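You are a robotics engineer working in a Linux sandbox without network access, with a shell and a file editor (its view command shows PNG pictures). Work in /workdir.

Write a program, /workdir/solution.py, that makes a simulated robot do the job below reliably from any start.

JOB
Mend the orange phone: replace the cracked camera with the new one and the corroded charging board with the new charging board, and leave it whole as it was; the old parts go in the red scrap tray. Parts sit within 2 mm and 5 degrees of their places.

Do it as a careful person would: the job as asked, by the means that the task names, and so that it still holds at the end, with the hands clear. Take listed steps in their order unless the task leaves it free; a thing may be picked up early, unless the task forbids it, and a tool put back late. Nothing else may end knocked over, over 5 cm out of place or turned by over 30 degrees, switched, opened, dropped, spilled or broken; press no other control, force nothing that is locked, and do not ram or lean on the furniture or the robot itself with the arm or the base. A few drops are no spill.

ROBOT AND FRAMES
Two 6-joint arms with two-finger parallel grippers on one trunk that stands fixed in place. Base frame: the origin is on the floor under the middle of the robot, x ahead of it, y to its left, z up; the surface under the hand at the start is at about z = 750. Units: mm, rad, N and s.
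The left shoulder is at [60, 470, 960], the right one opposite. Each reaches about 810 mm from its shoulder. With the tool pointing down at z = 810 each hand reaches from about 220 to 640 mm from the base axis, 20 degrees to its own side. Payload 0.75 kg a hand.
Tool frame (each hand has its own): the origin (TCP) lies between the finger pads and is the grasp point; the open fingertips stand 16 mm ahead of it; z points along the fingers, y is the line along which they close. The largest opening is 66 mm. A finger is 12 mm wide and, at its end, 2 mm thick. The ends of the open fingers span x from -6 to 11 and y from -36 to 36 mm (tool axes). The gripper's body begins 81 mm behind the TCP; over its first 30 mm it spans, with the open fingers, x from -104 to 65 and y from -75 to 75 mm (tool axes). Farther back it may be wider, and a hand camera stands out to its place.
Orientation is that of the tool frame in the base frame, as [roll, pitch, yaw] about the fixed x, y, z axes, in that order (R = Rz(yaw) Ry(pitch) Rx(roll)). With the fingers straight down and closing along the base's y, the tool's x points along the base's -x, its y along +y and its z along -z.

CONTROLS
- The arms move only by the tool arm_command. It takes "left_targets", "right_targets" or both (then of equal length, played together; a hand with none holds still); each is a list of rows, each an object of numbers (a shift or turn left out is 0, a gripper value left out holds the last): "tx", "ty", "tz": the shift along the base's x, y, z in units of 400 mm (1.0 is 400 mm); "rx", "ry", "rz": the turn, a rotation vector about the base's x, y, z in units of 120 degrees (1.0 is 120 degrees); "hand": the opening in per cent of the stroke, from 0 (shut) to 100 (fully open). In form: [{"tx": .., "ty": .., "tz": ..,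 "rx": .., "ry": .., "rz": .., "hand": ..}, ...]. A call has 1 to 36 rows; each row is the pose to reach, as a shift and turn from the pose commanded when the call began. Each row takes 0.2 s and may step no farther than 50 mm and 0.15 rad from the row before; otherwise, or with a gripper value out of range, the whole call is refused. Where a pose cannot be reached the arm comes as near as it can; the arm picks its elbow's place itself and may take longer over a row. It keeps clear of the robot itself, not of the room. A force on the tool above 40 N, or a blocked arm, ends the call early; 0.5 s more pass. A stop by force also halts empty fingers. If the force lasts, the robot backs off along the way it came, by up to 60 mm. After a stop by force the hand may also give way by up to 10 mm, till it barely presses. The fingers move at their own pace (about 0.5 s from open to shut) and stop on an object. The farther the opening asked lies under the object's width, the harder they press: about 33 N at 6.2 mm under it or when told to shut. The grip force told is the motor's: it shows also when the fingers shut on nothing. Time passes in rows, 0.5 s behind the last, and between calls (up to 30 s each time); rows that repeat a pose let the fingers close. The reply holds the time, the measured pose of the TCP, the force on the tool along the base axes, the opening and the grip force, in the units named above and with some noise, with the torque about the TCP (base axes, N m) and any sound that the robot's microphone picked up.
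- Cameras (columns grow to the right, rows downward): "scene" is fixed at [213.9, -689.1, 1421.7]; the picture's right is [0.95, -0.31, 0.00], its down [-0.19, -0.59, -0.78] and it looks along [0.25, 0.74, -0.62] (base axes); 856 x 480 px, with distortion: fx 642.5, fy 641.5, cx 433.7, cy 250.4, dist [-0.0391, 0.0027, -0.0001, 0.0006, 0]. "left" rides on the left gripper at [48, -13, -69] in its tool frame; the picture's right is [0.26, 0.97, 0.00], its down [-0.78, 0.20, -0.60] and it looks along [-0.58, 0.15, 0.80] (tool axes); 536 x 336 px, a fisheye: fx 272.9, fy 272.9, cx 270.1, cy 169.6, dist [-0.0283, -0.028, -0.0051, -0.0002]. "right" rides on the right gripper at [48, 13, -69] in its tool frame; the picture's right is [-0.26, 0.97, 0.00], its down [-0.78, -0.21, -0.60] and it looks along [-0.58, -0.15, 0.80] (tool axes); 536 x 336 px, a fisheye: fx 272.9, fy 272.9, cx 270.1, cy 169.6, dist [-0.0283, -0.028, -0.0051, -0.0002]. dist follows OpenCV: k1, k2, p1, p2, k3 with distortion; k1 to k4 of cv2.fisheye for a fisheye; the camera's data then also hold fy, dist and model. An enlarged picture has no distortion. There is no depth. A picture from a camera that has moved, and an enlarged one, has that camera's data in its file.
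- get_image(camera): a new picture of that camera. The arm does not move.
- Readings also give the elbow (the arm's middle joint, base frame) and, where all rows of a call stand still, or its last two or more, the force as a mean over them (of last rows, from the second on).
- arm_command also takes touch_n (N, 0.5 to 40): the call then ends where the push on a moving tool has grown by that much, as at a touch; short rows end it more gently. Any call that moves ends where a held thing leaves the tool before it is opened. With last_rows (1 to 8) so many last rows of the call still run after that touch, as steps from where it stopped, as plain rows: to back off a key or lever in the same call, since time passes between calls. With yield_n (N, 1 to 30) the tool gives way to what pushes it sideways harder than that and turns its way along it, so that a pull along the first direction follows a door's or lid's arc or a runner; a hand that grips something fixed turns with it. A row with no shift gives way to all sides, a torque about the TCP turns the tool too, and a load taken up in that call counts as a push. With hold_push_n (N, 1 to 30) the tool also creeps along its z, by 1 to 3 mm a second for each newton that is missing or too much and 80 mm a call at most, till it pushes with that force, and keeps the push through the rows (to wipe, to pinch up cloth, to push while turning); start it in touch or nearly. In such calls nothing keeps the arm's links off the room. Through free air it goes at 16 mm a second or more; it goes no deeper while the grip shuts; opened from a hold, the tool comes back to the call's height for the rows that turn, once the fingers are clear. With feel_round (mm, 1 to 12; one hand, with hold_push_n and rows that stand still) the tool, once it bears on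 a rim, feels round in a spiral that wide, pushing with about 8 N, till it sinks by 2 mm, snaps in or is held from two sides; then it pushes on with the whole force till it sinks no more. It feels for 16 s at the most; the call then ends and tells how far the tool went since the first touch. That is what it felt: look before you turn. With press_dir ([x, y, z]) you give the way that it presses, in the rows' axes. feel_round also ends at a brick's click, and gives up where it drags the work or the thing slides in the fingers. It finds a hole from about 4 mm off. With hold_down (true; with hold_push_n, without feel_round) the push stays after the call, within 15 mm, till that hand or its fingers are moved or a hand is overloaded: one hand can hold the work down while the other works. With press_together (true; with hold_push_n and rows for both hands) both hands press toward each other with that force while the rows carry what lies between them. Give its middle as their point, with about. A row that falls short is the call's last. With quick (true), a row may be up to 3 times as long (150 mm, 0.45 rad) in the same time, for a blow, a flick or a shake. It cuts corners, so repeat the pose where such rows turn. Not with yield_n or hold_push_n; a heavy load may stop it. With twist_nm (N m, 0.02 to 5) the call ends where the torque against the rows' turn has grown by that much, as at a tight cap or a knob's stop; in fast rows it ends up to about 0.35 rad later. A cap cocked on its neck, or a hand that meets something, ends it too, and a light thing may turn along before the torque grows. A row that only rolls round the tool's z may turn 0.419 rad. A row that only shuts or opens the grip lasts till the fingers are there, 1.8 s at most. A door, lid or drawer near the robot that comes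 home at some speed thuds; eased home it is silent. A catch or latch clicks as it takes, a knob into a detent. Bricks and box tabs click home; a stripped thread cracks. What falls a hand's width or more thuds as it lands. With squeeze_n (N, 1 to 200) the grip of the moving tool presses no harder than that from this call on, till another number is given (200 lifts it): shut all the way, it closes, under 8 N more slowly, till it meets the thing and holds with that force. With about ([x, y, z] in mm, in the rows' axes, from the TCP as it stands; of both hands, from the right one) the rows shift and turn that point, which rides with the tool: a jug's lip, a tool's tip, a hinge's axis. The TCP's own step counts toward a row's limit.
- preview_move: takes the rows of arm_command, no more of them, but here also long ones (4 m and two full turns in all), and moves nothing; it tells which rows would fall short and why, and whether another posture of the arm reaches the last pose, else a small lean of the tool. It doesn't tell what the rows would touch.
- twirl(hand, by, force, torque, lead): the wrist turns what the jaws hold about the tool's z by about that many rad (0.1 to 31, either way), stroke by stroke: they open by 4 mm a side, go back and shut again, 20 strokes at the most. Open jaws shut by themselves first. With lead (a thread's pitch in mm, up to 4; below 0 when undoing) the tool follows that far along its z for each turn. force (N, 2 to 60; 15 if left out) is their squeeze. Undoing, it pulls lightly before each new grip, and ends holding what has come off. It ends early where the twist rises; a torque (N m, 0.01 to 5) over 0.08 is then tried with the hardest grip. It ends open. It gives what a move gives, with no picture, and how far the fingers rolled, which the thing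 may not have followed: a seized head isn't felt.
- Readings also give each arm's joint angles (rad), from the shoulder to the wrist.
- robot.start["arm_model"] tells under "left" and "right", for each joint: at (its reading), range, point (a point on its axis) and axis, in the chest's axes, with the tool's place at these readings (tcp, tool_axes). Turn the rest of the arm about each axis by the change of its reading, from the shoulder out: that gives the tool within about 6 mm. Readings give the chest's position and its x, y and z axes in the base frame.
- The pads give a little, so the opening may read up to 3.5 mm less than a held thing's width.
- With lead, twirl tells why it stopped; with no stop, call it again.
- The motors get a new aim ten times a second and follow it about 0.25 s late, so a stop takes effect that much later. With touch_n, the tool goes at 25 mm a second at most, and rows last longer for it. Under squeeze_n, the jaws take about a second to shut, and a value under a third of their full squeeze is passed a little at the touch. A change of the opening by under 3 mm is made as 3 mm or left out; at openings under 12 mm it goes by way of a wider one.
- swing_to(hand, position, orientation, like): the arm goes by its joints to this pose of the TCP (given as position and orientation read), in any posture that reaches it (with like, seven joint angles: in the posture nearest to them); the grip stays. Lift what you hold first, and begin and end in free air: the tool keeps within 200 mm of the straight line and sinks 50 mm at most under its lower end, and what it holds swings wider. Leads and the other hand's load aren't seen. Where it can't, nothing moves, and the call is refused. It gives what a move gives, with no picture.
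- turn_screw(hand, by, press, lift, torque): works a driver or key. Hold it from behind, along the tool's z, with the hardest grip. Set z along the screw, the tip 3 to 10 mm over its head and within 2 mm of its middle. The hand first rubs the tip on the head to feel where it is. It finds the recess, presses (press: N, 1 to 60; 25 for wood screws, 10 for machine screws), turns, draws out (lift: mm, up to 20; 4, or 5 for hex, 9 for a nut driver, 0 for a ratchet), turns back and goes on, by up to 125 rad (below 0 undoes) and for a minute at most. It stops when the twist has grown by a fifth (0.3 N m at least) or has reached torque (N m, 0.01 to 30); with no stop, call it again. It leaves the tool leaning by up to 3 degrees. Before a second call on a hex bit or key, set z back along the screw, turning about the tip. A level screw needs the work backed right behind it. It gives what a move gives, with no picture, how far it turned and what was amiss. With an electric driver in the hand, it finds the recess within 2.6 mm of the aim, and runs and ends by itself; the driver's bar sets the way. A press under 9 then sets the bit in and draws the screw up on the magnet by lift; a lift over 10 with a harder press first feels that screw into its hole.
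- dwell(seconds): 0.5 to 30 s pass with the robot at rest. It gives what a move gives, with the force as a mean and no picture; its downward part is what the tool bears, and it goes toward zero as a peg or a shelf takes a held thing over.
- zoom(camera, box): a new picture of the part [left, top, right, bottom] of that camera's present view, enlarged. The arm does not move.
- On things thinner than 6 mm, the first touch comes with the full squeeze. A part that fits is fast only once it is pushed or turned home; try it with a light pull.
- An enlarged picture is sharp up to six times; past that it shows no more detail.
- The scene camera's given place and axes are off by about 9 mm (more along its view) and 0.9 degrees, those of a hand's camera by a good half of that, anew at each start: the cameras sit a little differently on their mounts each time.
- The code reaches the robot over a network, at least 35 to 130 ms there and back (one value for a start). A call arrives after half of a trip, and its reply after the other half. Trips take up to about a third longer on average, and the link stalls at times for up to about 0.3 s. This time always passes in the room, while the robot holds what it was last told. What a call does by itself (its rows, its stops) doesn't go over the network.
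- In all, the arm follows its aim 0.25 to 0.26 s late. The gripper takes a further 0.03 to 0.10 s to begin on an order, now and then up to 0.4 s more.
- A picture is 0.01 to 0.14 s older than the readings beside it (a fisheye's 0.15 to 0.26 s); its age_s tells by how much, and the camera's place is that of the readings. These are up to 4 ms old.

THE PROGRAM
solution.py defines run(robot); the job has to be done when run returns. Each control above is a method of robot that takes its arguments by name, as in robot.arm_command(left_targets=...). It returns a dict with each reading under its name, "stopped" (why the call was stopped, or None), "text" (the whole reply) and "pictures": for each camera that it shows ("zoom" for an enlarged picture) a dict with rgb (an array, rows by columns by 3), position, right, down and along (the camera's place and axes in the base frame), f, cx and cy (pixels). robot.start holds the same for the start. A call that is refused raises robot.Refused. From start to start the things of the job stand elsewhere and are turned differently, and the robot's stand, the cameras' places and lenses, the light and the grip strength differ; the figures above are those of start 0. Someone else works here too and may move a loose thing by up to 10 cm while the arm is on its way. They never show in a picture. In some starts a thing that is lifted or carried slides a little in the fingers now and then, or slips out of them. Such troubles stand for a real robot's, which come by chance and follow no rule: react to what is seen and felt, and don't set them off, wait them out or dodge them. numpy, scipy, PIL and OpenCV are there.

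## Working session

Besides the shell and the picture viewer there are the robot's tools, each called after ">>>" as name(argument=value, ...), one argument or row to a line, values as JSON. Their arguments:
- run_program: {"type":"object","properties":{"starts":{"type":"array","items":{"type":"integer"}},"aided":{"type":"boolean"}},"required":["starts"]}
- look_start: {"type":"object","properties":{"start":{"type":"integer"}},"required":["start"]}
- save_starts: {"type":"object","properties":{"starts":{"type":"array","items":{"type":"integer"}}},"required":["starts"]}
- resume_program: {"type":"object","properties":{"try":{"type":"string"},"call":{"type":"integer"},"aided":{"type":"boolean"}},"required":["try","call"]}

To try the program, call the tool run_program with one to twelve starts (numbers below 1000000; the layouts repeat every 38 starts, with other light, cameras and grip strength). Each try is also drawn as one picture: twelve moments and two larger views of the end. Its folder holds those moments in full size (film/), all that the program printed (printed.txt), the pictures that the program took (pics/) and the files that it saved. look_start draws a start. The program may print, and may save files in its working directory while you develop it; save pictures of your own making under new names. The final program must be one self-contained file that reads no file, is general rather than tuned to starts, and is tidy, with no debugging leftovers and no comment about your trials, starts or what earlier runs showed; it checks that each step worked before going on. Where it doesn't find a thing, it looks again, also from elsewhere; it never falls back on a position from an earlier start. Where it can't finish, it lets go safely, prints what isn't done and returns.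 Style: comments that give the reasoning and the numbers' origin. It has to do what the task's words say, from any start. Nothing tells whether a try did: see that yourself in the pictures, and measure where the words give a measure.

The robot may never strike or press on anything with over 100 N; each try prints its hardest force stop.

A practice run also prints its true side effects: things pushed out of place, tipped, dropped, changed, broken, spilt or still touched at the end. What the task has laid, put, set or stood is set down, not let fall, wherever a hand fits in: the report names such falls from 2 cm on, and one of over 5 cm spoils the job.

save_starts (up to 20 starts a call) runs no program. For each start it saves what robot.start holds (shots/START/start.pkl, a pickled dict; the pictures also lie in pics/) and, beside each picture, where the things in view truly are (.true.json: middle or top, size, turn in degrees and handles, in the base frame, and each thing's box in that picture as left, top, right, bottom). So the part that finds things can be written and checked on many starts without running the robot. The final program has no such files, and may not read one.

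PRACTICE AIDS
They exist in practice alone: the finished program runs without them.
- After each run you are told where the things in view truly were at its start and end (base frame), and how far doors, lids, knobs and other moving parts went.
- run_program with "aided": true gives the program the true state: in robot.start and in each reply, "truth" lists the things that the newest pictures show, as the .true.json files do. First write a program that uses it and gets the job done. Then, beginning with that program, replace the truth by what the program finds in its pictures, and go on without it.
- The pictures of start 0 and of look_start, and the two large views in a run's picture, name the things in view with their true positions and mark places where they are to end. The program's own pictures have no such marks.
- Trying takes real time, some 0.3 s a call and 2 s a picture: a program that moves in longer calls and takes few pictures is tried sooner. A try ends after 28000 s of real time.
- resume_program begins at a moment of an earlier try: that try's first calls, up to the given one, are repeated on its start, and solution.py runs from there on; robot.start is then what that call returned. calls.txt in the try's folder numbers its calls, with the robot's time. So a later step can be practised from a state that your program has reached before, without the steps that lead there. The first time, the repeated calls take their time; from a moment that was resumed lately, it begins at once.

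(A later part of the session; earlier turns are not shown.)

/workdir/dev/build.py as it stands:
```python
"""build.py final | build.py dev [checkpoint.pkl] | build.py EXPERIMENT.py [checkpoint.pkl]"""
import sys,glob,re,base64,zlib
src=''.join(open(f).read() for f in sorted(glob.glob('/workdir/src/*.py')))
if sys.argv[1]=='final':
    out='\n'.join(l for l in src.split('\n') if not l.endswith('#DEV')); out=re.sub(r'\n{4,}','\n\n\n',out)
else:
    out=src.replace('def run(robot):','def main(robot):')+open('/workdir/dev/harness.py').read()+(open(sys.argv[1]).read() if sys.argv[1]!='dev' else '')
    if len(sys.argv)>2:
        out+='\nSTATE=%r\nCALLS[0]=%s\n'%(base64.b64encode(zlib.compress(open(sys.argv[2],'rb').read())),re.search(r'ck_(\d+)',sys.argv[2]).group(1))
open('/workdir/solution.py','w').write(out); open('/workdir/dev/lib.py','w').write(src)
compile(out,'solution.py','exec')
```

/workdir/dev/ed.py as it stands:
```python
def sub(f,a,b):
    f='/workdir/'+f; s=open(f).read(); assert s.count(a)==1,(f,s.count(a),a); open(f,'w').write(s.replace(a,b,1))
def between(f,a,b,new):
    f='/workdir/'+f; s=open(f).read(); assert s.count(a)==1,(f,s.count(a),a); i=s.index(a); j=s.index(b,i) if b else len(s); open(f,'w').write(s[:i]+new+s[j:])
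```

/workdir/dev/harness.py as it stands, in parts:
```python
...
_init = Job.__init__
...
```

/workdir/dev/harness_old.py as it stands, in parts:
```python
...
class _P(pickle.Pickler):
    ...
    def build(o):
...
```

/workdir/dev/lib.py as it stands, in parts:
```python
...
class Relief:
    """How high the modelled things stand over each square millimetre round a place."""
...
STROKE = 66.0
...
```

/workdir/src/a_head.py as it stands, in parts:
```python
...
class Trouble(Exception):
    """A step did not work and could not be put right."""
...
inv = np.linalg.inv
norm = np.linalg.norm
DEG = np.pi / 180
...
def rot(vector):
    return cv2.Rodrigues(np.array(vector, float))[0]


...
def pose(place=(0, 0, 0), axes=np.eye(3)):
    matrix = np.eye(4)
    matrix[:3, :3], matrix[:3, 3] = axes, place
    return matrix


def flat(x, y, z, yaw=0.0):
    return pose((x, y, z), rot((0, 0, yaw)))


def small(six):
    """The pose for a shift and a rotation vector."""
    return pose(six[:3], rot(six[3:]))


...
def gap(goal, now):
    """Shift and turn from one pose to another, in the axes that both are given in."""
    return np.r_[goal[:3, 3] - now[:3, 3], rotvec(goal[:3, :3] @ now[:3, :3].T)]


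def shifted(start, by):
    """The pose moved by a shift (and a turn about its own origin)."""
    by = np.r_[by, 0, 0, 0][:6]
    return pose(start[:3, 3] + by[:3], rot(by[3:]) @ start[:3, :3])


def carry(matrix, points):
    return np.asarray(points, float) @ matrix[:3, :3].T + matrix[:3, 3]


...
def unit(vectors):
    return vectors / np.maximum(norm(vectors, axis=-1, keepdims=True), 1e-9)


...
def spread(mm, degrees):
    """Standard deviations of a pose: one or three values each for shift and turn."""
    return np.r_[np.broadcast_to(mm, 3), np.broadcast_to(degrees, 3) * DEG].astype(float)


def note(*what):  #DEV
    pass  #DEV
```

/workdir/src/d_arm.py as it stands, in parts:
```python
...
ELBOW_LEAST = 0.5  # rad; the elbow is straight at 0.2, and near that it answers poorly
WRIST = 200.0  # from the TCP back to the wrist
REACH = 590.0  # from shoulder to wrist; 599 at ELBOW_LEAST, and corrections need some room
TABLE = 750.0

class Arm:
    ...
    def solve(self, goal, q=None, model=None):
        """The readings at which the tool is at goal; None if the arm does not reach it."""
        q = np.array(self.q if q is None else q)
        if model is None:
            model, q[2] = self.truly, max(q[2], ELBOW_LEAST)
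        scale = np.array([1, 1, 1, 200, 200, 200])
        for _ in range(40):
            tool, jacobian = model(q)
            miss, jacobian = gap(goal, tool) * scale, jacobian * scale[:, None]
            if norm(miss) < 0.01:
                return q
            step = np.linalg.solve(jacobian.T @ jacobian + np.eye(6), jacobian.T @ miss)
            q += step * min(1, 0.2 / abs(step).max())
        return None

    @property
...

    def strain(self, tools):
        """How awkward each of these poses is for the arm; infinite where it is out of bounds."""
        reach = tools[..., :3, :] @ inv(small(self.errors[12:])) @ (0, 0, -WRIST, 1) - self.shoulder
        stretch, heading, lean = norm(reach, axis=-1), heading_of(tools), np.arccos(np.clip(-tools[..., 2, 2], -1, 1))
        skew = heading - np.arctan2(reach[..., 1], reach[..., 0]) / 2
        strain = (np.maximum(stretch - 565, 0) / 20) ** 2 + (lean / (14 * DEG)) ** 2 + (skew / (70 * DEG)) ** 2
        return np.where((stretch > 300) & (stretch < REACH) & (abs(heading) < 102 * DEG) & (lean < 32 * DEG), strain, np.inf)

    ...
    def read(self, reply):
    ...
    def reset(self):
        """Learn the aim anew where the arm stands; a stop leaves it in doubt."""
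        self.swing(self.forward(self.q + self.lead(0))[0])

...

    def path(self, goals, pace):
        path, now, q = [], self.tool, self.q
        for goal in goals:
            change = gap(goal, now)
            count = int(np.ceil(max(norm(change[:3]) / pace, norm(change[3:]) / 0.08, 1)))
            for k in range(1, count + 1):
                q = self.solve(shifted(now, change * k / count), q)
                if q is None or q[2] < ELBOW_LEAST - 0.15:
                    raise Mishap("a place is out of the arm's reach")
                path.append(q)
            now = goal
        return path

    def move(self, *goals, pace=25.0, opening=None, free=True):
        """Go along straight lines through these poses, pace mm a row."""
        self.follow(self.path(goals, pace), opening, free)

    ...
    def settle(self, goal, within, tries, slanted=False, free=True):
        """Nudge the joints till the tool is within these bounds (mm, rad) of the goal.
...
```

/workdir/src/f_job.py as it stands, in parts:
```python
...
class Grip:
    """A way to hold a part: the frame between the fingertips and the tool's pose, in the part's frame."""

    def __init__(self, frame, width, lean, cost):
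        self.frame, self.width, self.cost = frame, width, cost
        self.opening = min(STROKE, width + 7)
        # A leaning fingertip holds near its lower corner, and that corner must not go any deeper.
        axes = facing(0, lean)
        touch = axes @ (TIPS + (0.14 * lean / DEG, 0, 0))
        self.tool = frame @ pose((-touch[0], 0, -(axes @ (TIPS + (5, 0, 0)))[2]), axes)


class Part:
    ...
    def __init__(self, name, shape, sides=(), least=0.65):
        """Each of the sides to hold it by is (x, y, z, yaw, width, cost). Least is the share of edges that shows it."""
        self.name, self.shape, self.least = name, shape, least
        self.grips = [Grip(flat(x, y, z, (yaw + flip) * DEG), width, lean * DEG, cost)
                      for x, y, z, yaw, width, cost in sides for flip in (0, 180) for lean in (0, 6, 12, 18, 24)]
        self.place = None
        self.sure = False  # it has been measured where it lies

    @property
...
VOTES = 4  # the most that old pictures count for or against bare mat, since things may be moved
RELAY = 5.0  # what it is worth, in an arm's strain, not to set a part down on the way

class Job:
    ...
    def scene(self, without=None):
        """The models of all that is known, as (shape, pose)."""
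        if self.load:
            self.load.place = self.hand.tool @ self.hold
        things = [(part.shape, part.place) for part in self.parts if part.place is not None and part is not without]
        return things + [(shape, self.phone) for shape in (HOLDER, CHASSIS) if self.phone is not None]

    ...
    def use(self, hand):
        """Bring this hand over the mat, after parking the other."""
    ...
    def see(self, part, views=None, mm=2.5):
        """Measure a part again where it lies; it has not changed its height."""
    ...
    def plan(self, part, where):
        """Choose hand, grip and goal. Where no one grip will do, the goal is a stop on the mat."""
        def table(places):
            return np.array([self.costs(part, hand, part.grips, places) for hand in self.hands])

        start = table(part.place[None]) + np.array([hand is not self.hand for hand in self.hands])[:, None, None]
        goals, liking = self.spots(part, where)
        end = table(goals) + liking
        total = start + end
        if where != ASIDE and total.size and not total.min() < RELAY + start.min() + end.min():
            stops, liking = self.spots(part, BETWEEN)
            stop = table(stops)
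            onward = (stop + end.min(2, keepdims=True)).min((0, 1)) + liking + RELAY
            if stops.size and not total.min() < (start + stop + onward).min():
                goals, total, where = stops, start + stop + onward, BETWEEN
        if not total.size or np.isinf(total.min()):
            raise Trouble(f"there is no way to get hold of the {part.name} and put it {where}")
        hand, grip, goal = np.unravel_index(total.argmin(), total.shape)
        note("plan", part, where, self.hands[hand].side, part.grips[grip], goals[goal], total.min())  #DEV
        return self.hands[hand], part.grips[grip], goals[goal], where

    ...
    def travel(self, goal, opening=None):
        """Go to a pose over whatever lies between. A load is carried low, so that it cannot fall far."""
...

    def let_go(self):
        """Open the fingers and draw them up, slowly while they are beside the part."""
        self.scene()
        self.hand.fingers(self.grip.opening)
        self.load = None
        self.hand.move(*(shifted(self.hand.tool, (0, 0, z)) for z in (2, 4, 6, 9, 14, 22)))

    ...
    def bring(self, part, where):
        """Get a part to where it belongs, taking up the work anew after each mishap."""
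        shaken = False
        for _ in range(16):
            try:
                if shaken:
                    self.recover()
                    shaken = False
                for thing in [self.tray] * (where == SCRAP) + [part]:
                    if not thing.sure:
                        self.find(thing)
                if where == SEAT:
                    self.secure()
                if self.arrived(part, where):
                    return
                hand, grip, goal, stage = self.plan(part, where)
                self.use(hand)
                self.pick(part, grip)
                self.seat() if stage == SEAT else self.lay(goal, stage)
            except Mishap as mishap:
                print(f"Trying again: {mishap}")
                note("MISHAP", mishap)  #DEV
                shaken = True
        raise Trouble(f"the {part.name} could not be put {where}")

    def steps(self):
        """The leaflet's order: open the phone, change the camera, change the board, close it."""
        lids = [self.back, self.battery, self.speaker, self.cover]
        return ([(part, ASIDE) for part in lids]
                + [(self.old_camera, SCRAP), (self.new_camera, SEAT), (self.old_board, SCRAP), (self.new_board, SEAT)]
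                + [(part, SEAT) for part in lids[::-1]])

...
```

```bash
cd /workdir; cp -r src /tmp/src_bak5; cat > /tmp/e.py <<'EOF'
import sys; sys.path.insert(0,'/workdir/dev')
from ed import *
sub('src/d_arm.py','''REACH = 590.0  # from shoulder to wrist; 599 at ELBOW_LEAST, and corrections need some room
''','''FULL_REACH = 600.0  # from shoulder to wrist, with the elbow bent that little
REACH = FULL_REACH - 10  # what is planned with, since corrections need some room
''')
sub('src/d_arm.py','''    def strain(self, tools):
        """How awkward each of these poses is for the arm; infinite where it is out of bounds."""
        reach = tools[..., :3, :] @ inv(small(self.errors[12:])) @ (0, 0, -WRIST, 1) - self.shoulder
''','''    def reach(self, tools):
        """From the shoulder to the wrist, for each of these poses."""
        return tools[..., :3, :] @ inv(small(self.errors[12:])) @ (0, 0, -WRIST, 1) - self.shoulder

    def strain(self, tools):
        """How awkward each of these poses is for the arm; infinite where it is out of bounds."""
        reach = self.reach(tools)
''')
sub('src/d_arm.py','''    def path(self, goals, pace):
        path, now''','''    def path(self, goals, pace):
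        """The readings along straight lines through these poses, bent inward where the arm is too short."""
        path, now''')
sub('src/d_arm.py','''                q = self.solve(shifted(now, change * k / count), q)
''','''                tool = shifted(now, change * k / count)
                reach = self.reach(tool)
                q = self.solve(shifted(tool, unit(reach) * min(0, FULL_REACH - norm(reach))), q)
''')
sub('src/f_job.py','''                      for x, y, z, yaw, width, cost in sides for flip in (0, 180) for lean in (0, 6, 12, 18, 24)]
''','''                      for x, y, z, yaw, width, cost in sides for flip in (0, 180) for lean in (0, 6, 12, 18, 24)]
        self.touches = [Grip(flat(x, y, shape.top, yaw * DEG), None, lean * DEG, cost)
                        for x, y, *_, cost in sides for yaw in range(0, 360, 30) for lean in (0, 12, 24)]
''')
sub('src/f_job.py','''        self.opening = min(STROKE, width + 7)
''','''        self.opening = min(STROKE, width + 7) if width else 0
''')
sub('src/f_job.py','''    """A way to hold a part: the frame between the fingertips and the tool's pose, in the part's frame."""
''','''    """A way to hold a part: the frame between the fingertips and the tool's pose, in the part's frame.

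    Without a width, it is a way to touch the part with the fingers shut.
    """
''')
sub('src/f_job.py','''        """Choose hand, grip and goal. Where no one grip will do, the goal is a stop on the mat."""''',
'''        """Choose hand, grip and goal, if there are any. Where no one grip will do, the goal is a stop on the mat."""''')
sub('src/f_job.py','''            raise Trouble(f"there is no way to get hold of the {part.name} and put it {where}")
''','''            return None
''')
sub('src/f_job.py','''    def let_go(self):''','''    def drag(self, part):
        """Draw a part that no grip gets round toward the open, with the shut fingertips on its top."""
        crowd, sole = Relief(self.scene(part), part.middle, 12), carry(part.place, part.shape.sole)
        way = min((DRAG * rot((0, 0, k * np.pi / 8))[0] for k in range(16)),
                  key=lambda way: crowd(sole + way * np.array([0.3, 0.6, 1, 1.5])[:, None, None]).mean())
        places = np.array([part.place, shifted(part.place, way)])
        costs = np.array([self.costs(part, hand, part.touches, places).sum(1) for hand in self.hands])
        if part.place is self.phone or np.isinf(costs.min()):
            raise Trouble(f"there is no way to get hold of the {part.name}")
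        hand, touch = np.unravel_index(costs.argmin(), costs.shape)
        hand, touch = self.hands[hand], part.touches[touch]
        note("DRAG", part.name, hand.side, way, touch.frame[:2, 3], costs.min())  #DEV
        self.use(hand)
        self.travel(shifted(part.place @ touch.tool, (0, 0, 20)), 0)
        self.see(part)
        top = part.place @ touch.tool
        part.sure = False
        hand.move(shifted(top, (0, 0, 4)), pace=4)
        hand.settle(shifted(top, (0, 0, 4)), spread(1.2, 1), 3)
        # It sinks as it comes off what it leans on. The soft arm presses with 1 N for each millimetre.
        drop = max(0, carry(part.place, touch.frame[:3, 3])[2] - (part.shape.top - part.shape.foot[2]) - sole[:, 2].min())
        hand.move(shifted(top, (0, 0, -3)), shifted(top, way - (0, 0, 3 + drop / 2)), pace=2, free=False)
        note("dragged", gap(hand.tool, top)[:3], way, drop, hand.force)  #DEV
        part.place = shifted(part.place, gap(hand.tool, top)[:3])
        hand.move(shifted(hand.tool, (0, 0, 20)), pace=4, free=False)

    def let_go(self):''')
sub('src/f_job.py','''                hand, grip, goal, stage = self.plan(part, where)
                self.use(hand)
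''','''                plan = self.plan(part, where)
                if not plan:
                    self.drag(part)
                    continue
                hand, grip, goal, stage = plan
                self.use(hand)
''')
sub('src/f_job.py','''RELAY = 5.0''','''DRAG = 25.0  # how far a part is drawn at a time
RELAY = 5.0''')
EOF
python3 /tmp/e.py; cat > dev/after.py <<'EOF'


# ---- experiment: take up a try after a fall, with the state of the step's checkpoint
_restore = restore
def restore(blob, robot):
    job, left = _restore(blob, robot)
    for hand in job.hands: hand.read(robot.start); hand.looked = None
    part = job.steps()[-left][0]
    job.hand = min(job.hands, key=lambda h: h.reading[2, 3])
    job.hand.reset(); CALLS[0] = FROM + 1
    if job.hand.reading[2, 3] > 1000: job.hand = None
    part.place = job.phone @ pose(np.array(WHERE) - part.shape.foot); part.sure = False
    job.sounds[:] = ['pop'] * (6 - sum(p.place is job.phone for p in job.parts))
    job.unexplained = 0
    if ONLY: 
        full = Job.steps; keep = job.steps()[:len(job.steps()) - left + ONLY]; Job.steps = lambda s: keep; left = ONLY
        job.loose = lambda: 0
    return job, left
EOF
cat > dev/aft.sh <<'EOF'
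#!/bin/bash
# aft.sh RUN CALL "x,y,z" [steps]
ck=$(ls runs/$1/ck_*.pkl | sed 's/.*ck_//; s/.pkl//' | sort -n | awk -v c=$2 '$1<=c' | tail -1)
(cat dev/after.py; echo "FROM=$2; WHERE=($3); ONLY=${4:-1}") > /tmp/after_x.py
python3 dev/build.py /tmp/after_x.py runs/$1/ck_$ck.pkl; echo ck $ck
EOF
chmod +x dev/aft.sh; awk -F'[][]' -v a=578 -v b=600 '$2>=a && $2<=b' runs/021_start0/out.txt | cut -c1-170; awk -F'[][]' -v a=73 -v b=120 '$2>=a && $2<=b' runs/021_start4/out.txt | grep -v located | cut -c1-170; dev/aft.sh 021_start0 580 "-1,-73,41"; ls runs/021_start0 | head -30
```

```text
[578] DROP phone back [ -1.03 -72.73  41.19]
[580] MISHAP dropped on purpose
[587] located right [ 410.93 -161.35  104.44] [ 0.38 -0.03 -0.61] [ 0.04  0.24 -0.02] 0.87
[590] located right [ 425.3  -193.7   105.91] [-0.41 -0.53 -0.15] [ 0.19 -0.16  0.02] 0.92
[590] spot phone back [ -1.59 -75.51   8.14] yaw 0.4 tilt 1.7 |true [ -1. -74.   0.] 1 8 0.57 0.96
[590] spot phone back [ -1.76 -75.8    9.55] yaw -179.8 tilt 1.8 |true [ -1. -74.   0.] 1 8 0.58 0.80
[590] spot phone back [-21.87 -75.95  10.53] yaw -180.0 tilt 0.4 |true [ -1. -74.   0.] 1 8 0.50 0.67
[590] spot phone back [ -3.7  -66.42  33.37] yaw 0.4 tilt 0.8 |true [ -1. -74.   0.] 1 8 0.48 0.61
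[590] spot phone back [ -5.37 -74.26   7.12] yaw 19.1 tilt 0.2 |true [ -1. -74.   0.] 1 8 0.16 0.49
[590] inspected phone back [ -3.92 -66.61  35.16] yaw 0.3 tilt 8.9 |true [ -1. -74.   0.] 1 8 0.40
[593] located right [ 385.27 -189.68  117.56] [-0.1   0.14 -0.24] [-0.01 -0.09 -0.04] 0.89
[593] spot phone back [ -1.5  -74.1    5.34] yaw 0.5 tilt 2.0 |true [ -1. -74.   0.] 1 8 0.80 0.89
[593] spot phone back [ -1.64 -74.14   5.23] yaw -179.5 tilt 1.8 |true [ -1. -74.   0.] 1 8 0.71 0.77
[593] spot phone back [ 13.7  -42.2   37.92] yaw 72.8 tilt 1.4 |true [ -1. -74.   0.] 1 8 0.28 0.64
[593] spot phone back [-18.83 -74.28   5.81] yaw -179.5 tilt 1.2 |true [ -1. -74.   0.] 1 8 0.50 0.62
[593] spot phone back [ -7.14 -75.55  33.68] yaw 0.5 tilt 2.0 |true [ -1. -74.   0.] 1 8 0.50 0.61
[593] spot phone back [ -1.59 -74.18   5.65] yaw 0.4 tilt 1.5 |true [ -1. -74.   0.] 1 8 0.79 0.99
[593] spot phone back [ -1.51 -74.11   5.38] yaw 0.5 tilt 1.9 |true [ -1. -74.   0.] 1 8 0.79 0.99
[593] spot phone back [ -7.15 -74.11   6.77] yaw -179.5 tilt 2.2 |true [ -1. -74.   0.] 1 8 0.56 0.81
[593] spot phone back [ -1.62 -74.11   5.07] yaw -179.5 tilt 1.9 |true [ -1. -74.   0.] 1 8 0.72 0.78
[593] spot phone back [ -7.39 -75.59  34.28] yaw 0.5 tilt 1.9 |true [ -1. -74.   0.] 1 8 0.50 0.67
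[596] located right [ 387.16 -162.9   105.21] [-0.19  0.1  -0.07] [-0.07  0.08 -0.03] 0.89
[599] located right [ 410.86 -209.57  107.27] [ 0.1  -0.34  0.27] [0.07 0.04 0.03] 0.94
[599] spot phone back [ -1.96 -72.58   6.55] yaw 0.0 tilt 1.6 |true [ -1. -74.   0.] 1 8 0.48 0.93
[599] spot phone back [ -2.6  -75.72   9.16] yaw 0.5 tilt 1.3 |true [ -1. -74.   0.] 1 8 0.44 0.93
[599] spot phone back [-11.96 -76.1   11.05] yaw -179.9 tilt 0.4 |true [ -1. -74.   0.] 1 8 0.60 0.79
[599] spot phone back [ -2.11 -72.34   7.03] yaw -179.7 tilt 0.9 |true [ -1. -74.   0.] 1 8 0.46 0.77
[599] spot phone back [-24.44 -76.12  10.87] yaw -179.9 tilt 0.4 |true [ -1. -74.   0.] 1 8 0.45 0.63
[599] inspected phone back [ -0.83 -73.65   3.59] yaw 0.7 tilt 9.8 |true [ -1. -74.   0.] 1 8 0.88
[599] STOPPED there is no way to get hold of the phone back and put it down on the way
[73] DROP phone back [  1.03 -58.16  46.62]
[75] MISHAP dropped on purpose
[85] spot phone back [-15.27 -36.16  40.03] yaw 0.1 tilt 0.5 |true [  0. -48.   0.] 0 38 0.41 0.59
[85] spot phone back [ -4.89 -43.02  38.61] yaw 15.3 tilt 0.4 |true [  0. -48.   0.] 0 38 0.15 0.56
[85] spot phone back [ -1.38 -36.41  38.4 ] yaw -146.3 tilt 0.1 |true [  0. -48.   0.] 0 38 0.11 0.48
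[85] spot phone back [ -7.13 -32.85  36.69] yaw 160.7 tilt 0.2 |true [  0. -48.   0.] 0 38 0.08 0.47
[85] spot phone back [-11.07 -36.81  35.97] yaw -179.9 tilt 0.4 |true [  0. -48.   0.] 0 38 0.37 0.45
[85] inspected phone back [  1.59 -61.5   44.49] yaw 0.6 tilt 1.6 |true [  0. -48.   0.] 0 38 0.32
[88] spot phone back [-24.53 -46.05  37.07] yaw -179.9 tilt 3.6 |true [  0. -48.   0.] 0 38 0.51 0.75
[88] spot phone back [ -7.07 -46.05  37.85] yaw 0.2 tilt 3.5 |true [  0. -48.   0.] 0 38 0.49 0.65
[88] spot phone back [-14.09 -45.92  35.91] yaw -179.7 tilt 3.7 |true [  0. -48.   0.] 0 38 0.50 0.60
[88] spot phone back [ -6.71 -35.96  37.42] yaw 48.5 tilt 0.6 |true [  0. -48.   0.] 0 38 0.21 0.55
[88] spot phone back [ 19.76 -35.35  37.7 ] yaw 55.7 tilt 1.0 |true [  0. -48.   0.] 0 38 0.29 0.53
[88] spot phone back [-24.54 -46.04  37.04] yaw -179.9 tilt 3.6 |true [  0. -48.   0.] 0 38 0.51 0.76
[88] spot phone back [-15.91 -46.    36.8 ] yaw -179.8 tilt 3.7 |true [  0. -48.   0.] 0 38 0.52 0.64
[88] spot phone back [ -7.21 -46.09  38.2 ] yaw 0.3 tilt 3.5 |true [  0. -48.   0.] 0 38 0.49 0.64
[88] spot phone back [ 19.8  -35.5   37.57] yaw 55.8 tilt 0.9 |true [  0. -48.   0.] 0 38 0.29 0.54
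[88] spot phone back [-31.8  -54.72  38.01] yaw 25.6 tilt 0.5 |true [  0. -48.   0.] 0 38 0.18 0.52
[91] spot phone back [ -4.74 -31.17  37.23] yaw -151.1 tilt 0.3 |true [  0. -48.   0.] 0 38 0.16 0.64
[91] spot phone back [-19.5  -28.18  35.81] yaw -0.1 tilt 0.2 |true [  0. -48.   0.] 0 38 0.42 0.59
[91] spot phone back [ -6.93 -28.47  35.07] yaw 0.1 tilt 0.1 |true [  0. -48.   0.] 0 38 0.42 0.59
[91] spot phone back [-15.05 -26.58  39.81] yaw 179.9 tilt 0.4 |true [  0. -48.   0.] 0 38 0.40 0.59
[91] spot phone back [ -6.6 -56.3  35.6] yaw 0.2 tilt 1.1 |true [  0. -48.   0.] 0 38 0.27 0.54
[91] spot phone back [ -5.13 -29.94  37.36] yaw -149.7 tilt 0.4 |true [  0. -48.   0.] 0 38 0.14 0.61
[91] spot phone back [ -9.09 -27.61  37.26] yaw -0.1 tilt 0.2 |true [  0. -48.   0.] 0 38 0.42 0.58
[91] spot phone back [ -3.76 -56.7   36.18] yaw -179.2 tilt 2.4 |true [  0. -48.   0.] 0 38 0.27 0.57
[91] spot phone back [-19.52 -27.13  38.56] yaw 0.5 tilt 1.4 |true [  0. -48.   0.] 0 38 0.46 0.57
[91] spot phone back [ -8.73 -56.14  36.38] yaw 0.2 tilt 0.7 |true [  0. -48.   0.] 0 38 0.32 0.56
[94] spot phone back [ -6.47 -58.51  39.11] yaw 0.3 tilt 0.6 |true [  0. -48.   0.] 0 38 0.64 0.79
[94] spot phone back [ -6.98 -10.81  35.71] yaw -178.7 tilt 1.2 off [ -6.98 -10.81   2.61] |true [  0. -48.   0.] 0 38 0.44 0.63
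[94] spot phone back [-12.96 -42.85  37.85] yaw 39.6 tilt 0.2 |true [  0. -48.   0.] 0 38 0.23 0.59
[94] spot phone back [ -8.29 -12.6   37.21] yaw 1.2 tilt 1.2 off [ -8.29 -12.6    4.11] |true [  0. -48.   0.] 0 38 0.42 0.58
[94] spot phone back [-19.46 -56.53  35.94] yaw -179.8 tilt 2.9 |true [  0. -48.   0.] 0 38 0.64 0.58
[94] spot phone back [ -6.46 -58.47  39.06] yaw 0.3 tilt 0.7 |true [  0. -48.   0.] 0 38 0.64 0.77
[94] spot phone back [ -7.03 -11.08  35.91] yaw -178.5 tilt 1.1 off [ -7.03 -11.08   2.81] |true [  0. -48.   0.] 0 38 0.43 0.63
[94] spot phone back [-19.47 -56.51  35.91] yaw -179.8 tilt 2.9 |true [  0. -48.   0.] 0 38 0.64 0.59
[94] spot phone back [ -8.63 -13.23  37.66] yaw 1.2 tilt 1.2 |true [  0. -48.   0.] 0 38 0.41 0.57
[94] spot phone back [ 23.23 -45.29  39.17] yaw 85.7 tilt 0.8 |true [  0. -48.   0.] 0 38 0.32 0.55
[100] spot phone back [ -1.72 -57.28  36.9 ] yaw -0.5 tilt 0.1 |true [  0. -48.   0.] 0 38 0.28 0.62
[100] spot phone back [ -4.38 -36.88  35.47] yaw 0.1 tilt 0.2 |true [  0. -48.   0.] 0 38 0.38 0.58
[100] spot phone back [ -5.62 -39.51  37.55] yaw -156.7 tilt 0.1 |true [  0. -48.   0.] 0 38 0.13 0.53
[100] spot phone back [ -6.3  -38.63  38.99] yaw 15.1 tilt 0.4 |true [  0. -48.   0.] 0 38 0.15 0.53
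[100] spot phone back [-28.69 -36.62  37.15] yaw 180.0 tilt 0.4 |true [  0. -48.   0.] 0 38 0.35 0.52
[100] inspected phone back [ -8.06 -56.32  34.12] yaw -0.2 tilt 6.2 |true [  0. -48.   0.] 0 38 0.33
[106] spot phone back [ -7.38 -57.05  36.2 ] yaw -0.4 tilt 1.0 |true [  0. -48.   0.] 0 38 0.32 0.58
[106] spot phone back [-27.73 -36.44  37.75] yaw -179.9 tilt 0.3 |true [  0. -48.   0.] 0 38 0.35 0.57
[106] spot phone back [ -3.86 -39.6   39.39] yaw 26.1 tilt 0.4 |true [  0. -48.   0.] 0 38 0.14 0.54
[106] spot phone back [-21.76 -36.33  38.44] yaw 0.0 tilt 0.2 |true [  0. -48.   0.] 0 38 0.35 0.53
[106] spot phone back [ -5.59 -39.52  37.74] yaw -156.9 tilt 0.2 |true [  0. -48.   0.] 0 38 0.14 0.52
[106] inspected phone back [ -8.05 -56.24  33.91] yaw -0.4 tilt 6.5 |true [  0. -48.   0.] 0 38 0.33
[109] spot phone back [ -4.67 -46.77  19.3 ] yaw 0.5 tilt 40.2 |true [  0. -48.   0.] 0 38 0.68 1.00
[109] spot phone back [-12.8  -47.23  22.37] yaw -179.0 tilt 43.0 |true [  0. -48.   0.] 0 38 0.62 0.80
[109] spot phone back [-22.2  -41.11  45.13] yaw 1.5 tilt 35.7 |true [  0. -48.   0.] 0 38 0.46 0.67
[109] spot phone back [-26.2  -38.32  36.08] yaw 179.8 tilt 8.5 |true [  0. -48.   0.] 0 38 0.46 0.64
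[109] spot phone back [ -9.01 -36.9   42.53] yaw -12.6 tilt 27.9 |true [  0. -48.   0.] 0 38 0.36 0.63
[109] spot phone back [ -4.45 -46.93  18.5 ] yaw 0.7 tilt 40.4 |true [  0. -48.   0.] 0 38 0.72 1.00
[109] spot phone back [-12.8  -47.23  22.39] yaw -179.0 tilt 43.0 |true [  0. -48.   0.] 0 38 0.62 0.84
[109] spot phone back [ -7.56 -39.86  35.56] yaw -1.4 tilt 23.8 |true [  0. -48.   0.] 0 38 0.54 0.70
[109] spot phone back [-27.24 -42.05  48.31] yaw 179.9 tilt 36.6 |true [  0. -48.   0.] 0 38 0.47 0.69
[109] spot phone back [-24.68 -38.77  36.09] yaw -179.1 tilt 15.5 |true [  0. -48.   0.] 0 38 0.47 0.66
[115] spot phone back [ -4.28 -57.23  37.73] yaw -0.5 tilt 0.2 |true [  0. -48.   0.] 0 38 0.27 0.58
[115] spot phone back [ -9.67 -34.01  37.27] yaw 0.0 tilt 0.2 |true [  0. -48.   0.] 0 38 0.37 0.57
[115] spot phone back [-20.59 -33.47  39.64] yaw 0.1 tilt 0.4 |true [  0. -48.   0.] 0 38 0.38 0.56
[115] spot phone back [-14.82 -57.18  38.1 ] yaw 179.5 tilt 0.3 |true [  0. -48.   0.] 0 38 0.30 0.54
[115] spot phone back [ -4.72 -31.86  38.3 ] yaw -149.8 tilt 0.2 |true [  0. -48.   0.] 0 38 0.16 0.52
[115] inspected phone back [ -0.05 -46.09  19.18] yaw 0.0 tilt 38.0 |true [  0. -48.   0.] 0 38 0.84
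[115] STOPPED there is no way to get hold of the phone back and put it aside
[117] real time 377
ck 552
calls.txt
ck_121.pkl
ck_147.pkl
ck_174.pkl
ck_198.pkl
ck_232.pkl
ck_273.pkl
ck_339.pkl
ck_408.pkl
ck_479.pkl
ck_51.pkl
ck_514.pkl
ck_552.pkl
film
film.png
log.pkl
out.txt
pics
printed.txt
solution.py
```

>>> resume_program(
  try="021_start0",
  call=580,
  aided=true,
)

```text
start 0: the program ran to its end; ended at 869 s after 1 calls; force stops 0; side effects: none; picture: runs/022_start0/film.png
truly, at the start (base frame, mm): phone chassis middle [450.0, -94.0, 782.0], turned -90.0 degrees; new camera middle [401.0, 51.0, 764.0], turned -90.0 degrees; new charging board middle [339.0, 51.0, 763.0], turned -90.0 degrees; phone back middle [450.0, -94.0, 786.0], turned -90.0 degrees; red scrap tray top [520.0, 51.0, 754.0], turned -90.0 degrees; scrap tray middle [520.0, 51.0, 760.0], turned -90.0 degrees; cleaning caddy middle [450.0, 247.0, 761.0], turned -90.0 degrees; battery cell middle [325.0, -355.0, 763.0], turned -90.0 degrees; battery cell middle [325.0, -389.0, 763.0], turned -90.0 degrees; battery cell middle [325.0, -423.0, 763.0], turned -90.0 degrees; leaflet middle [707.0, -112.0, 883.0], turned -86.0 degrees; contact plate middle [440.0, -400.0, 762.0], turned -90.0 degrees; battery cell middle [325.0, -457.0, 763.0], turned -90.0 degrees
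truly, at the end (base frame, mm): phone chassis middle [450.0, -94.0, 782.0], turned -90.0 degrees; new camera middle [501.0, -77.0, 786.0], turned -91.0 degrees; new charging board middle [428.0, -94.0, 785.0], turned -90.0 degrees; mainboard cover middle [496.0, -94.0, 786.0], turned -90.0 degrees; speaker housing middle [399.0, -94.0, 786.0], turned -90.0 degrees; slim battery middle [445.0, -94.0, 786.0], turned -90.0 degrees; phone back middle [449.0, -168.0, 758.0], turned -89.0 degrees; cracked camera middle [492.0, 34.0, 757.0], turned -45.0 degrees; corroded charging board middle [536.0, 46.0, 756.0], turned -135.0 degrees; red scrap tray top [520.0, 51.0, 754.0], turned -90.0 degrees; battery cell middle [325.0, -355.0, 763.0], turned -90.0 degrees; scrap tray middle [520.0, 51.0, 760.0], turned -90.0 degrees; contact plate middle [440.0, -400.0, 762.0], turned -90.0 degrees; leaflet middle [707.0, -112.0, 883.0], turned -86.0 degrees; cell spacer middle [545.0, -400.0, 760.0], turned -90.0 degrees; cleaning caddy middle [450.0, 247.0, 761.0], turned -90.0 degrees
EXC AttributeError("Can't get local object 'restore.<locals>.<lambda>'")
```

```bash
cd /workdir; sed -i 's/        job.loose = lambda: 0/        Job.loose = lambda s: 0/' dev/after.py; dev/aft.sh 021_start0 580 "-1,-73,41"
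```

```text
ck 552
```

>>> resume_program(
  try="021_start0",
  call=580,
  aided=true,
)

```text
start 0: the program ran to its end; ended at 895 s after 16 calls; force stops 0; side effects: none; picture: runs/023_start0/film.png
truly, at the start (base frame, mm): phone chassis middle [450.0, -94.0, 782.0], turned -90.0 degrees; new camera middle [401.0, 51.0, 764.0], turned -90.0 degrees; new charging board middle [339.0, 51.0, 763.0], turned -90.0 degrees; phone back middle [450.0, -94.0, 786.0], turned -90.0 degrees; red scrap tray top [520.0, 51.0, 754.0], turned -90.0 degrees; scrap tray middle [520.0, 51.0, 760.0], turned -90.0 degrees; cleaning caddy middle [450.0, 247.0, 761.0], turned -90.0 degrees; battery cell middle [325.0, -355.0, 763.0], turned -90.0 degrees; battery cell middle [325.0, -389.0, 763.0], turned -90.0 degrees; battery cell middle [325.0, -423.0, 763.0], turned -90.0 degrees; leaflet middle [707.0, -112.0, 883.0], turned -86.0 degrees; contact plate middle [440.0, -400.0, 762.0], turned -90.0 degrees; battery cell middle [325.0, -457.0, 763.0], turned -90.0 degrees
truly, at the end (base frame, mm): phone chassis middle [450.0, -94.0, 782.0], turned -90.0 degrees; new camera middle [501.0, -77.0, 786.0], turned -91.0 degrees; new charging board middle [428.0, -94.0, 785.0], turned -90.0 degrees; mainboard cover middle [496.0, -94.0, 786.0], turned -90.0 degrees; speaker housing middle [399.0, -94.0, 786.0], turned -90.0 degrees; slim battery middle [445.0, -94.0, 786.0], turned -90.0 degrees; phone back middle [449.0, -168.0, 758.0], turned -89.0 degrees; cracked camera middle [492.0, 34.0, 757.0], turned -45.0 degrees; corroded charging board middle [536.0, 46.0, 756.0], turned -135.0 degrees; red scrap tray top [520.0, 51.0, 754.0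], turned -90.0 degrees; battery cell middle [325.0, -355.0, 763.0], turned -90.0 degrees; contact plate middle [440.0, -400.0, 762.0], turned -90.0 degrees; cell spacer middle [545.0, -400.0, 760.0], turned -90.0 degrees; scrap tray middle [520.0, 51.0, 760.0], turned -90.0 degrees; leaflet middle [707.0, -112.0, 883.0], turned -86.0 degrees; cleaning caddy middle [450.0, 247.0, 761.0], turned -90.0 degrees
EXC AttributeError("'Part' object has no attribute 'touches'")
```

```bash
cd /workdir; d=$(ls -d runs/* | tail -1); echo $d; grep -v -E "located|spot|settle" $d/out.txt | cut -c1-170 | head -60
```

```text
runs/023_start0
[581] ==== STEP 1 phone back in the phone real 1
[583]    TRUTH moved phone back [450.0, -199.0, 753.0] -> [449.0, -168.0, 758.0] -89.0 8
[587] inspected phone back [ -4.57 -68.44  42.53] yaw -0.0 tilt 4.2 |true [ -1. -74.   0.] 1 8 0.39
[596] inspected phone back [ -0.81 -73.64   3.53] yaw 0.7 tilt 9.8 |true [ -1. -74.   0.] 1 8 0.90
[596] Traceback (most recent call last):
  File "solution.py", line 1734, in run
    try: experiment(robot)
         ~~~~~~~~~~^^^^^^^
  File "solution.py", line 1731, in experiment
    main(robot)
    ~~~~^^^^^^^
  File "solution.py", line 1647, in main
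    job.bring(*steps[0])
    ~~~~~~~~~^^^^^^^^^^^
  File "solution.py", line 1608, in bring
    self.drag(part)
    ~~~~~~~~~^^^^^^
  File "solution.py", line 1424, in drag
    costs = np.array([self.costs(part, hand, part.touches, places).sum(1) for hand in self.hands])
                                             ^^^^^^^^^^^^
AttributeError: 'Part' object has no attribute 'touches'

[596] real time 39
```

```bash
cd /workdir; python3 - <<'EOF'
import sys; sys.path.insert(0,'/workdir/dev')
from ed import *
sub('dev/harness.py','''    return job, left
_init''','''    global Hand
    keep, Hand = Hand, lambda *a: None
    fresh = object.__new__(Job); _init(fresh, robot); Hand = keep
    for old, new in zip(job.parts, fresh.parts):
        old.__dict__.update({k: v for k, v in new.__dict__.items() if k not in ('place', 'sure') and (k in ('grips', 'touches', 'least', 'shape') or k not in old.__dict__)})
    for k, v in fresh.__dict__.items(): job.__dict__.setdefault(k, v)
    return job, left
_init''')
EOF
dev/aft.sh 021_start0 580 "-1,-73,41"
```

```text
ck 552
```

>>> resume_program(
  try="021_start0",
  call=580,
  aided=true,
)

```text
start 0: the program ran to its end; ended at 976 s after 71 calls; force stops 0; side effects: none; picture: runs/024_start0/film.png
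truly, at the start (base frame, mm): phone chassis middle [450.0, -94.0, 782.0], turned -90.0 degrees; new camera middle [401.0, 51.0, 764.0], turned -90.0 degrees; new charging board middle [339.0, 51.0, 763.0], turned -90.0 degrees; phone back middle [450.0, -94.0, 786.0], turned -90.0 degrees; red scrap tray top [520.0, 51.0, 754.0], turned -90.0 degrees; scrap tray middle [520.0, 51.0, 760.0], turned -90.0 degrees; cleaning caddy middle [450.0, 247.0, 761.0], turned -90.0 degrees; battery cell middle [325.0, -355.0, 763.0], turned -90.0 degrees; battery cell middle [325.0, -389.0, 763.0], turned -90.0 degrees; battery cell middle [325.0, -423.0, 763.0], turned -90.0 degrees; leaflet middle [707.0, -112.0, 883.0], turned -86.0 degrees; contact plate middle [440.0, -400.0, 762.0], turned -90.0 degrees; battery cell middle [325.0, -457.0, 763.0], turned -90.0 degrees
truly, at the end (base frame, mm): phone chassis middle [450.0, -94.0, 782.0], turned -90.0 degrees; new camera middle [501.0, -77.0, 786.0], turned -91.0 degrees; mainboard cover middle [496.0, -94.0, 786.0], turned -90.0 degrees; speaker housing middle [399.0, -94.0, 786.0], turned -90.0 degrees; phone back middle [450.0, -94.0, 786.0], turned -90.0 degrees; cracked camera middle [492.0, 34.0, 757.0], turned -45.0 degrees; corroded charging board middle [536.0, 46.0, 756.0], turned -135.0 degrees; red scrap tray top [520.0, 51.0, 754.0], turned -90.0 degrees; battery cell middle [325.0, -355.0, 763.0], turned -90.0 degrees; battery cell middle [325.0, -389.0, 763.0], turned -90.0 degrees; battery cell middle [325.0, -423.0, 763.0], turned -90.0 degrees; battery cell middle [325.0, -457.0, 763.0], turned -90.0 degrees; contact plate middle [440.0, -400.0, 762.0], turned -90.0 degrees; cleaning caddy middle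 [450.0, 247.0, 761.0], turned -90.0 degrees; battery cell middle [325.0, -491.0, 763.0], turned -90.0 degrees; battery cell middle [325.0, -525.0, 763.0], turned -90.0 degrees
The phone is mended.
```

```bash
cd /workdir; d=$(ls -d runs/* | tail -1); echo $d; grep -v -E "located|spot|settle" $d/out.txt | cut -c1-170 | head -60
```

```text
runs/024_start0
[581] ==== STEP 1 phone back in the phone real 2
[583]    TRUTH moved phone back [450.0, -199.0, 753.0] -> [449.0, -168.0, 758.0] -89.0 8
[587] inspected phone back [ -4.03 -69.85  36.05] yaw -0.3 tilt 1.9 |true [ -1. -74.   0.] 1 8 0.33
[596] inspected phone back [ -0.91 -73.59   3.69] yaw 0.7 tilt 9.2 |true [ -1. -74.   0.] 1 8 0.87
[596] PLAN in the phone right grip [0. 0.] 0 lean 0 phone back [ 0.  -0.  33.1] yaw 0.0 tilt 0.0 off [ 0. -0.  0.]  2.6
[600] see phone back [ -1.13 -73.72   3.68] yaw 0.6 tilt 9.2 |true [ -1. -74.   0.] 1 8 0.83
[603] see phone back [ -1.13 -73.71   3.69] yaw 0.6 tilt 9.2 |true [ -1. -74.   0.] 1 8 0.83
[605]    down [ 0.19 -0.73  0.58] [ 0.11  0.08 -0.25]
[606] gripped 63.0 [-0.14  0.87  0.04]
[608] load phone back [ -1.67 -74.06   4.85] yaw 0.5 tilt 8.1 |true [ -2. -74.   2.] 0 7 0.86 [-0.27 -0.3   1.03 -1.15  0.02  0.34]
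[612] load phone back [  1.34 -71.91  19.97] yaw 0.3 tilt 8.3 |true [  1. -72.  16.] 0 7 0.92 [ 0.1   0.08 -0.12 -0.52  0.02 -0.03]
[616] load phone back [ 0.31  0.53 43.8 ] yaw -0.0 tilt 0.5 off [ 0.31  0.53 10.7 ] |true [ 0.  1. 44.] 0 1 0.99 [ 0.05  0.05  0.03 -0.34  0.08 -0.1 ]
[619] load phone back [-0.29  0.71 41.18] yaw -0.3 tilt 0.2 off [-0.29  0.71  8.08] |true [-1.  1. 41.] 0 1 0.99 [ 0.02  0.03  0.02 -0.22 -0.03 -0.02]
[631] sunk phone back [-0.52  0.17 33.41] yaw -0.2 tilt 0.4 off [-0.52  0.17  0.31] |true [-1.  1. 41.] 0 1 0.00
[632] bear 5 [ 0.21  0.07 -0.31] [0.4 0.9 6.8]
[633] bear 9 [ 0.1  -0.1  -0.37] [-0.1 -1.2 11.3]
[636] load phone back [-0.07 -0.22 33.67] yaw -0.1 tilt 0.2 off [-0.07 -0.22  0.57] |true [ 0.  0. 34.] 0 0 0.97 [ 0.03 -0.02  0.04 -0.13 -0.05 -0.02]
[645]    TEXT ['heard: snap']
[645] bear 12 [-0.02 -0.27 -1.26] [ 4.4  3.9 14.9]
[649] see phone back [ 0.   -0.   33.06] yaw 0.0 tilt 0.0 off [ 0.   -0.   -0.04] |true [ 0.  0. 33.] 0 0 0.92
[651] real time 126
```

```bash
cd /workdir; dev/aft.sh 021_start4 75 "1,-58,46"
```

```text
ck 51
```

>>> resume_program(
  try="021_start4",
  call=75,
  aided=true,
)

```text
start 4: the program ran to its end; ended at 1997 s after 713 calls; force stops 0; side effects: none; picture: runs/025_start4/film.png
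truly, at the start (base frame, mm): phone chassis middle [450.0, -194.0, 782.0], turned -90.0 degrees; new camera middle [401.0, -49.0, 764.0], turned -90.0 degrees; new charging board middle [339.0, -49.0, 763.0], turned -90.0 degrees; phone back middle [450.0, -194.0, 786.0], turned -90.0 degrees; red scrap tray top [520.0, -49.0, 754.0], turned -90.0 degrees; cleaning caddy middle [450.0, 147.0, 761.0], turned -90.0 degrees; scrap tray middle [520.0, -49.0, 760.0], turned -90.0 degrees; battery cell middle [325.0, -455.0, 763.0], turned -90.0 degrees; battery cell middle [325.0, -489.0, 763.0], turned -90.0 degrees; contact plate middle [440.0, -500.0, 762.0], turned -90.0 degrees; battery cell middle [325.0, -523.0, 763.0], turned -90.0 degrees; cell spacer middle [545.0, -500.0, 760.0], turned -90.0 degrees; leaflet middle [712.0, -216.0, 883.0], turned -88.0 degrees; battery cell middle [325.0, -557.0, 763.0], turned -90.0 degrees; battery cell middle [325.0, -591.0, 763.0], turned -90.0 degrees; battery cell middle [325.0, -625.0, 763.0], turned -90.0 degrees
truly, at the end (base frame, mm): phone chassis middle [450.0, -194.0, 782.0], turned -90.0 degrees; new camera middle [401.0, -49.0, 764.0], turned -90.0 degrees; new charging board middle [339.0, -49.0, 763.0], turned -90.0 degrees; mainboard cover middle [496.0, -194.0, 786.0], turned -90.0 degrees; speaker housing middle [399.0, -194.0, 786.0], turned -90.0 degrees; slim battery middle [445.0, -194.0, 786.0], turned -90.0 degrees; phone back middle [450.0, -242.0, 772.0], turned -90.0 degrees; cracked camera middle [501.0, -177.0, 786.0], turned -90.0 degrees; corroded charging board middle [428.0, -194.0, 785.0], turned -90.0 degrees; red scrap tray top [520.0, -49.0, 754.0], turned -90.0 degrees; battery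 cell middle [325.0, -455.0, 763.0], turned -90.0 degrees; polishing cloth middle [437.0, 439.0, 769.0], its own corners [[398.0, 439.0, 751.0], [456.0, 363.0, 751.0], [380.0, 464.0, 776.0], [455.0, 559.0, 751.0]], 23% lying open; battery cell middle [325.0, -489.0, 763.0], turned -90.0 degrees; battery cell middle [325.0, -523.0, 763.0], turned -90.0 degrees; cleaning caddy middle [450.0, 147.0, 761.0], turned -90.0 degrees; contact plate middle [440.0, -500.0, 762.0], turned -90.0 degrees
Stopped: the phone back could not be put aside. Not done: phone back aside
```

```bash
cd /workdir; d=$(ls -d runs/* | tail -1); echo $d; grep -v -E "located|spot|settle" $d/out.txt | cut -c1-170 | head -60
```

```text
runs/025_start4
[76] ==== STEP 1 phone back aside real 83
[78]    TRUTH moved phone back [450.0, -194.0, 786.0] -> [450.0, -242.0, 772.0] -90.0 38
[82] inspected phone back [  2.05 -58.    48.85] yaw 0.3 tilt 18.4 |true [  0. -48.   0.] 0 38 0.29
[97] inspected phone back [ -8.05 -56.49  34.49] yaw -0.4 tilt 5.6 |true [  0. -48.   0.] 0 38 0.33
[103] inspected phone back [ -8.07 -56.24  34.45] yaw -0.2 tilt 5.9 |true [  0. -48.   0.] 0 38 0.32
[112] inspected phone back [  0.25 -46.06  18.91] yaw 0.0 tilt 37.9 |true [  0. -48.   0.] 0 38 0.86
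[112] DRAG phone back right [  0. -25.   0.] [0. 0.] 6.12442501608293
[117] see phone back [ -0.07 -46.14  18.78] yaw -0.3 tilt 37.8 |true [  0. -48.   0.] 0 38 0.92
[119] dragged [  1.57 -24.34  -7.72] [  0. -25.   0.] 18.22691245385523 [ 6.2  2.8 -1.7]
[126] inspected phone back [ -0.32 -66.9   10.13] yaw 3.2 tilt 38.3 |true [  0. -48.   0.] 0 38 0.18
[141] inspected phone back [ -8.23 -56.33  34.92] yaw -0.3 tilt 5.1 |true [  0. -48.   0.] 0 38 0.33
[147] inspected phone back [ -8.19 -56.45  35.33] yaw -0.3 tilt 3.9 |true [  0. -48.   0.] 0 38 0.33
[156] inspected phone back [  0.33 -45.86  19.16] yaw 0.1 tilt 38.0 |true [  0. -48.   0.] 0 38 0.85
[156] DRAG phone back right [  0. -25.   0.] [0. 0.] 6.148081405543271
[161] see phone back [  0.23 -45.86  18.97] yaw -0.2 tilt 37.9 |true [  0. -48.   0.] 0 38 0.92
[164] dragged [  1.53 -23.2   -7.34] [  0. -25.   0.] 18.14889589278937 [-0.9  0.9 -1.3]
[171] inspected phone back [  0.73 -62.11  10.87] yaw 2.4 tilt 38.4 |true [  0. -48.   0.] 0 38 0.21
[186] inspected phone back [ -8.27 -56.39  35.01] yaw -0.5 tilt 4.3 |true [  0. -48.   0.] 0 38 0.33
[192] inspected phone back [ -8.31 -56.36  34.99] yaw -0.4 tilt 4.5 |true [  0. -48.   0.] 0 38 0.33
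[201] inspected phone back [  0.35 -45.86  19.27] yaw 0.1 tilt 37.9 |true [  0. -48.   0.] 0 38 0.84
[201] DRAG phone back right [  0. -25.   0.] [0. 0.] 6.142424808671958
[206] see phone back [  0.18 -45.86  19.15] yaw -0.2 tilt 37.9 |true [  0. -48.   0.] 0 38 0.87
[208] dragged [  0.72 -24.25  -8.96] [  0. -25.   0.] 18.217794749350517 [ 3.9  2.2 -2.2]
[215] inspected phone back [ -0.17 -65.57  10.85] yaw 3.1 tilt 38.3 |true [  0. -48.   0.] 0 38 0.17
[230] inspected phone back [ -8.27 -56.27  34.57] yaw -0.4 tilt 5.3 |true [  0. -48.   0.] 0 38 0.32
[236] inspected phone back [ -8.23 -56.34  34.89] yaw -0.5 tilt 4.7 |true [  0. -48.   0.] 0 38 0.32
[245] inspected phone back [  0.58 -45.74  19.33] yaw 0.0 tilt 37.9 |true [  0. -48.   0.] 0 38 0.87
[245] DRAG phone back right [  0. -25.   0.] [0. 0.] 6.141408172887083
[250] see phone back [  0.26 -45.87  19.2 ] yaw -0.1 tilt 37.9 |true [  0. -48.   0.] 0 38 0.83
[252] dragged [ -0.84 -23.73 -13.51] [  0. -25.   0.] 18.48765594662174 [1.2 2.  3.2]
[259] inspected phone back [ -0.34 -67.85   9.3 ] yaw 3.0 tilt 38.2 |true [  0. -48.   0.] 0 38 0.18
[274] inspected phone back [ -8.24 -56.15  34.  ] yaw -0.5 tilt 6.7 |true [  0. -48.   0.] 0 38 0.32
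[280] inspected phone back [  1.29 -56.77  41.09] yaw 0.2 tilt 6.1 |true [  0. -48.   0.] 0 38 0.29
[289] inspected phone back [  0.35 -45.9   19.23] yaw 0.1 tilt 38.0 |true [  0. -48.   0.] 0 38 0.83
[289] DRAG phone back right [  0. -25.   0.] [0. 0.] 6.139499360822783
[294] see phone back [  0.34 -45.9   19.05] yaw -0.1 tilt 37.9 |true [  0. -48.   0.] 0 38 0.91
[296] dragged [  0.66 -22.83  -8.84] [  0. -25.   0.] 18.187538831809615 [ 5.3  2.6 -2.6]
[303] inspected phone back [ -0.06 -65.4   10.76] yaw 3.1 tilt 38.3 |true [  0. -48.   0.] 0 38 0.17
[318] inspected phone back [ -8.21 -56.41  35.11] yaw -0.3 tilt 4.2 |true [  0. -48.   0.] 0 38 0.34
[324] inspected phone back [-15.45 -56.3   36.72] yaw 0.3 tilt 1.0 |true [  0. -48.   0.] 0 38 0.26
[333] inspected phone back [  0.27 -45.89  19.54] yaw 0.1 tilt 38.0 |true [  0. -48.   0.] 0 38 0.83
[333] DRAG phone back right [  0. -25.   0.] [0. 0.] 6.155451818010942
[338] see phone back [  0.17 -45.9   19.48] yaw -0.0 tilt 38.0 |true [  0. -48.   0.] 0 38 0.76
[340] dragged [ -0.7  -24.16 -13.46] [  0. -25.   0.] 18.433303838695 [1.8 0.9 2.3]
[347] inspected phone back [ -0.31 -67.1    9.96] yaw 3.1 tilt 38.2 |true [  0. -48.   0.] 0 38 0.20
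[362] inspected phone back [-12.95 -56.13  34.36] yaw -0.9 tilt 7.4 |true [  0. -48.   0.] 0 38 0.28
[368] inspected phone back [ -9.17 -56.16  33.9 ] yaw -0.6 tilt 7.0 |true [  0. -48.   0.] 0 38 0.29
[377] inspected phone back [  0.44 -45.91  19.22] yaw 0.1 tilt 38.0 |true [  0. -48.   0.] 0 38 0.85
[377] DRAG phone back right [  0. -25.   0.] [0. 0.] 6.14545361253964
[382] see phone back [  0.41 -45.91  19.03] yaw -0.1 tilt 37.9 |true [  0. -48.   0.] 0 38 0.91
[385] dragged [  0.85 -24.2   -8.98] [  0. -25.   0.] 18.15252503267839 [ 6.1  3.6 -3.3]
[392] inspected phone back [ -0.03 -65.57  10.86] yaw 3.2 tilt 38.2 |true [  0. -48.   0.] 0 38 0.17
[407] inspected phone back [ -9.16 -56.25  34.36] yaw -0.5 tilt 6.5 |true [  0. -48.   0.] 0 38 0.32
[413] inspected phone back [-19.45 -56.98  37.48] yaw 179.5 tilt 1.5 |true [  0. -48.   0.] 0 38 0.28
[422] inspected phone back [  0.5  -45.9   19.26] yaw 0.2 tilt 38.0 |true [  0. -48.   0.] 0 38 0.84
[422] DRAG phone back right [  0. -25.   0.] [0. 0.] 6.135000108133629
[427] see phone back [  0.39 -45.89  19.14] yaw -0.1 tilt 37.9 |true [  0. -48.   0.] 0 38 0.90
[430] dragged [  1.34 -22.75  -8.96] [  0. -25.   0.] 18.228083136118922 [ 5.8  3.4 -2.5]
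[437] inspected phone back [ -0.02 -65.57  10.87] yaw 3.2 tilt 38.2 |true [  0. -48.   0.] 0 38 0.17
[452] inspected phone back [ -8.15 -56.42  35.1 ] yaw -0.2 tilt 4.4 |true [  0. -48.   0.] 0 38 0.34
```

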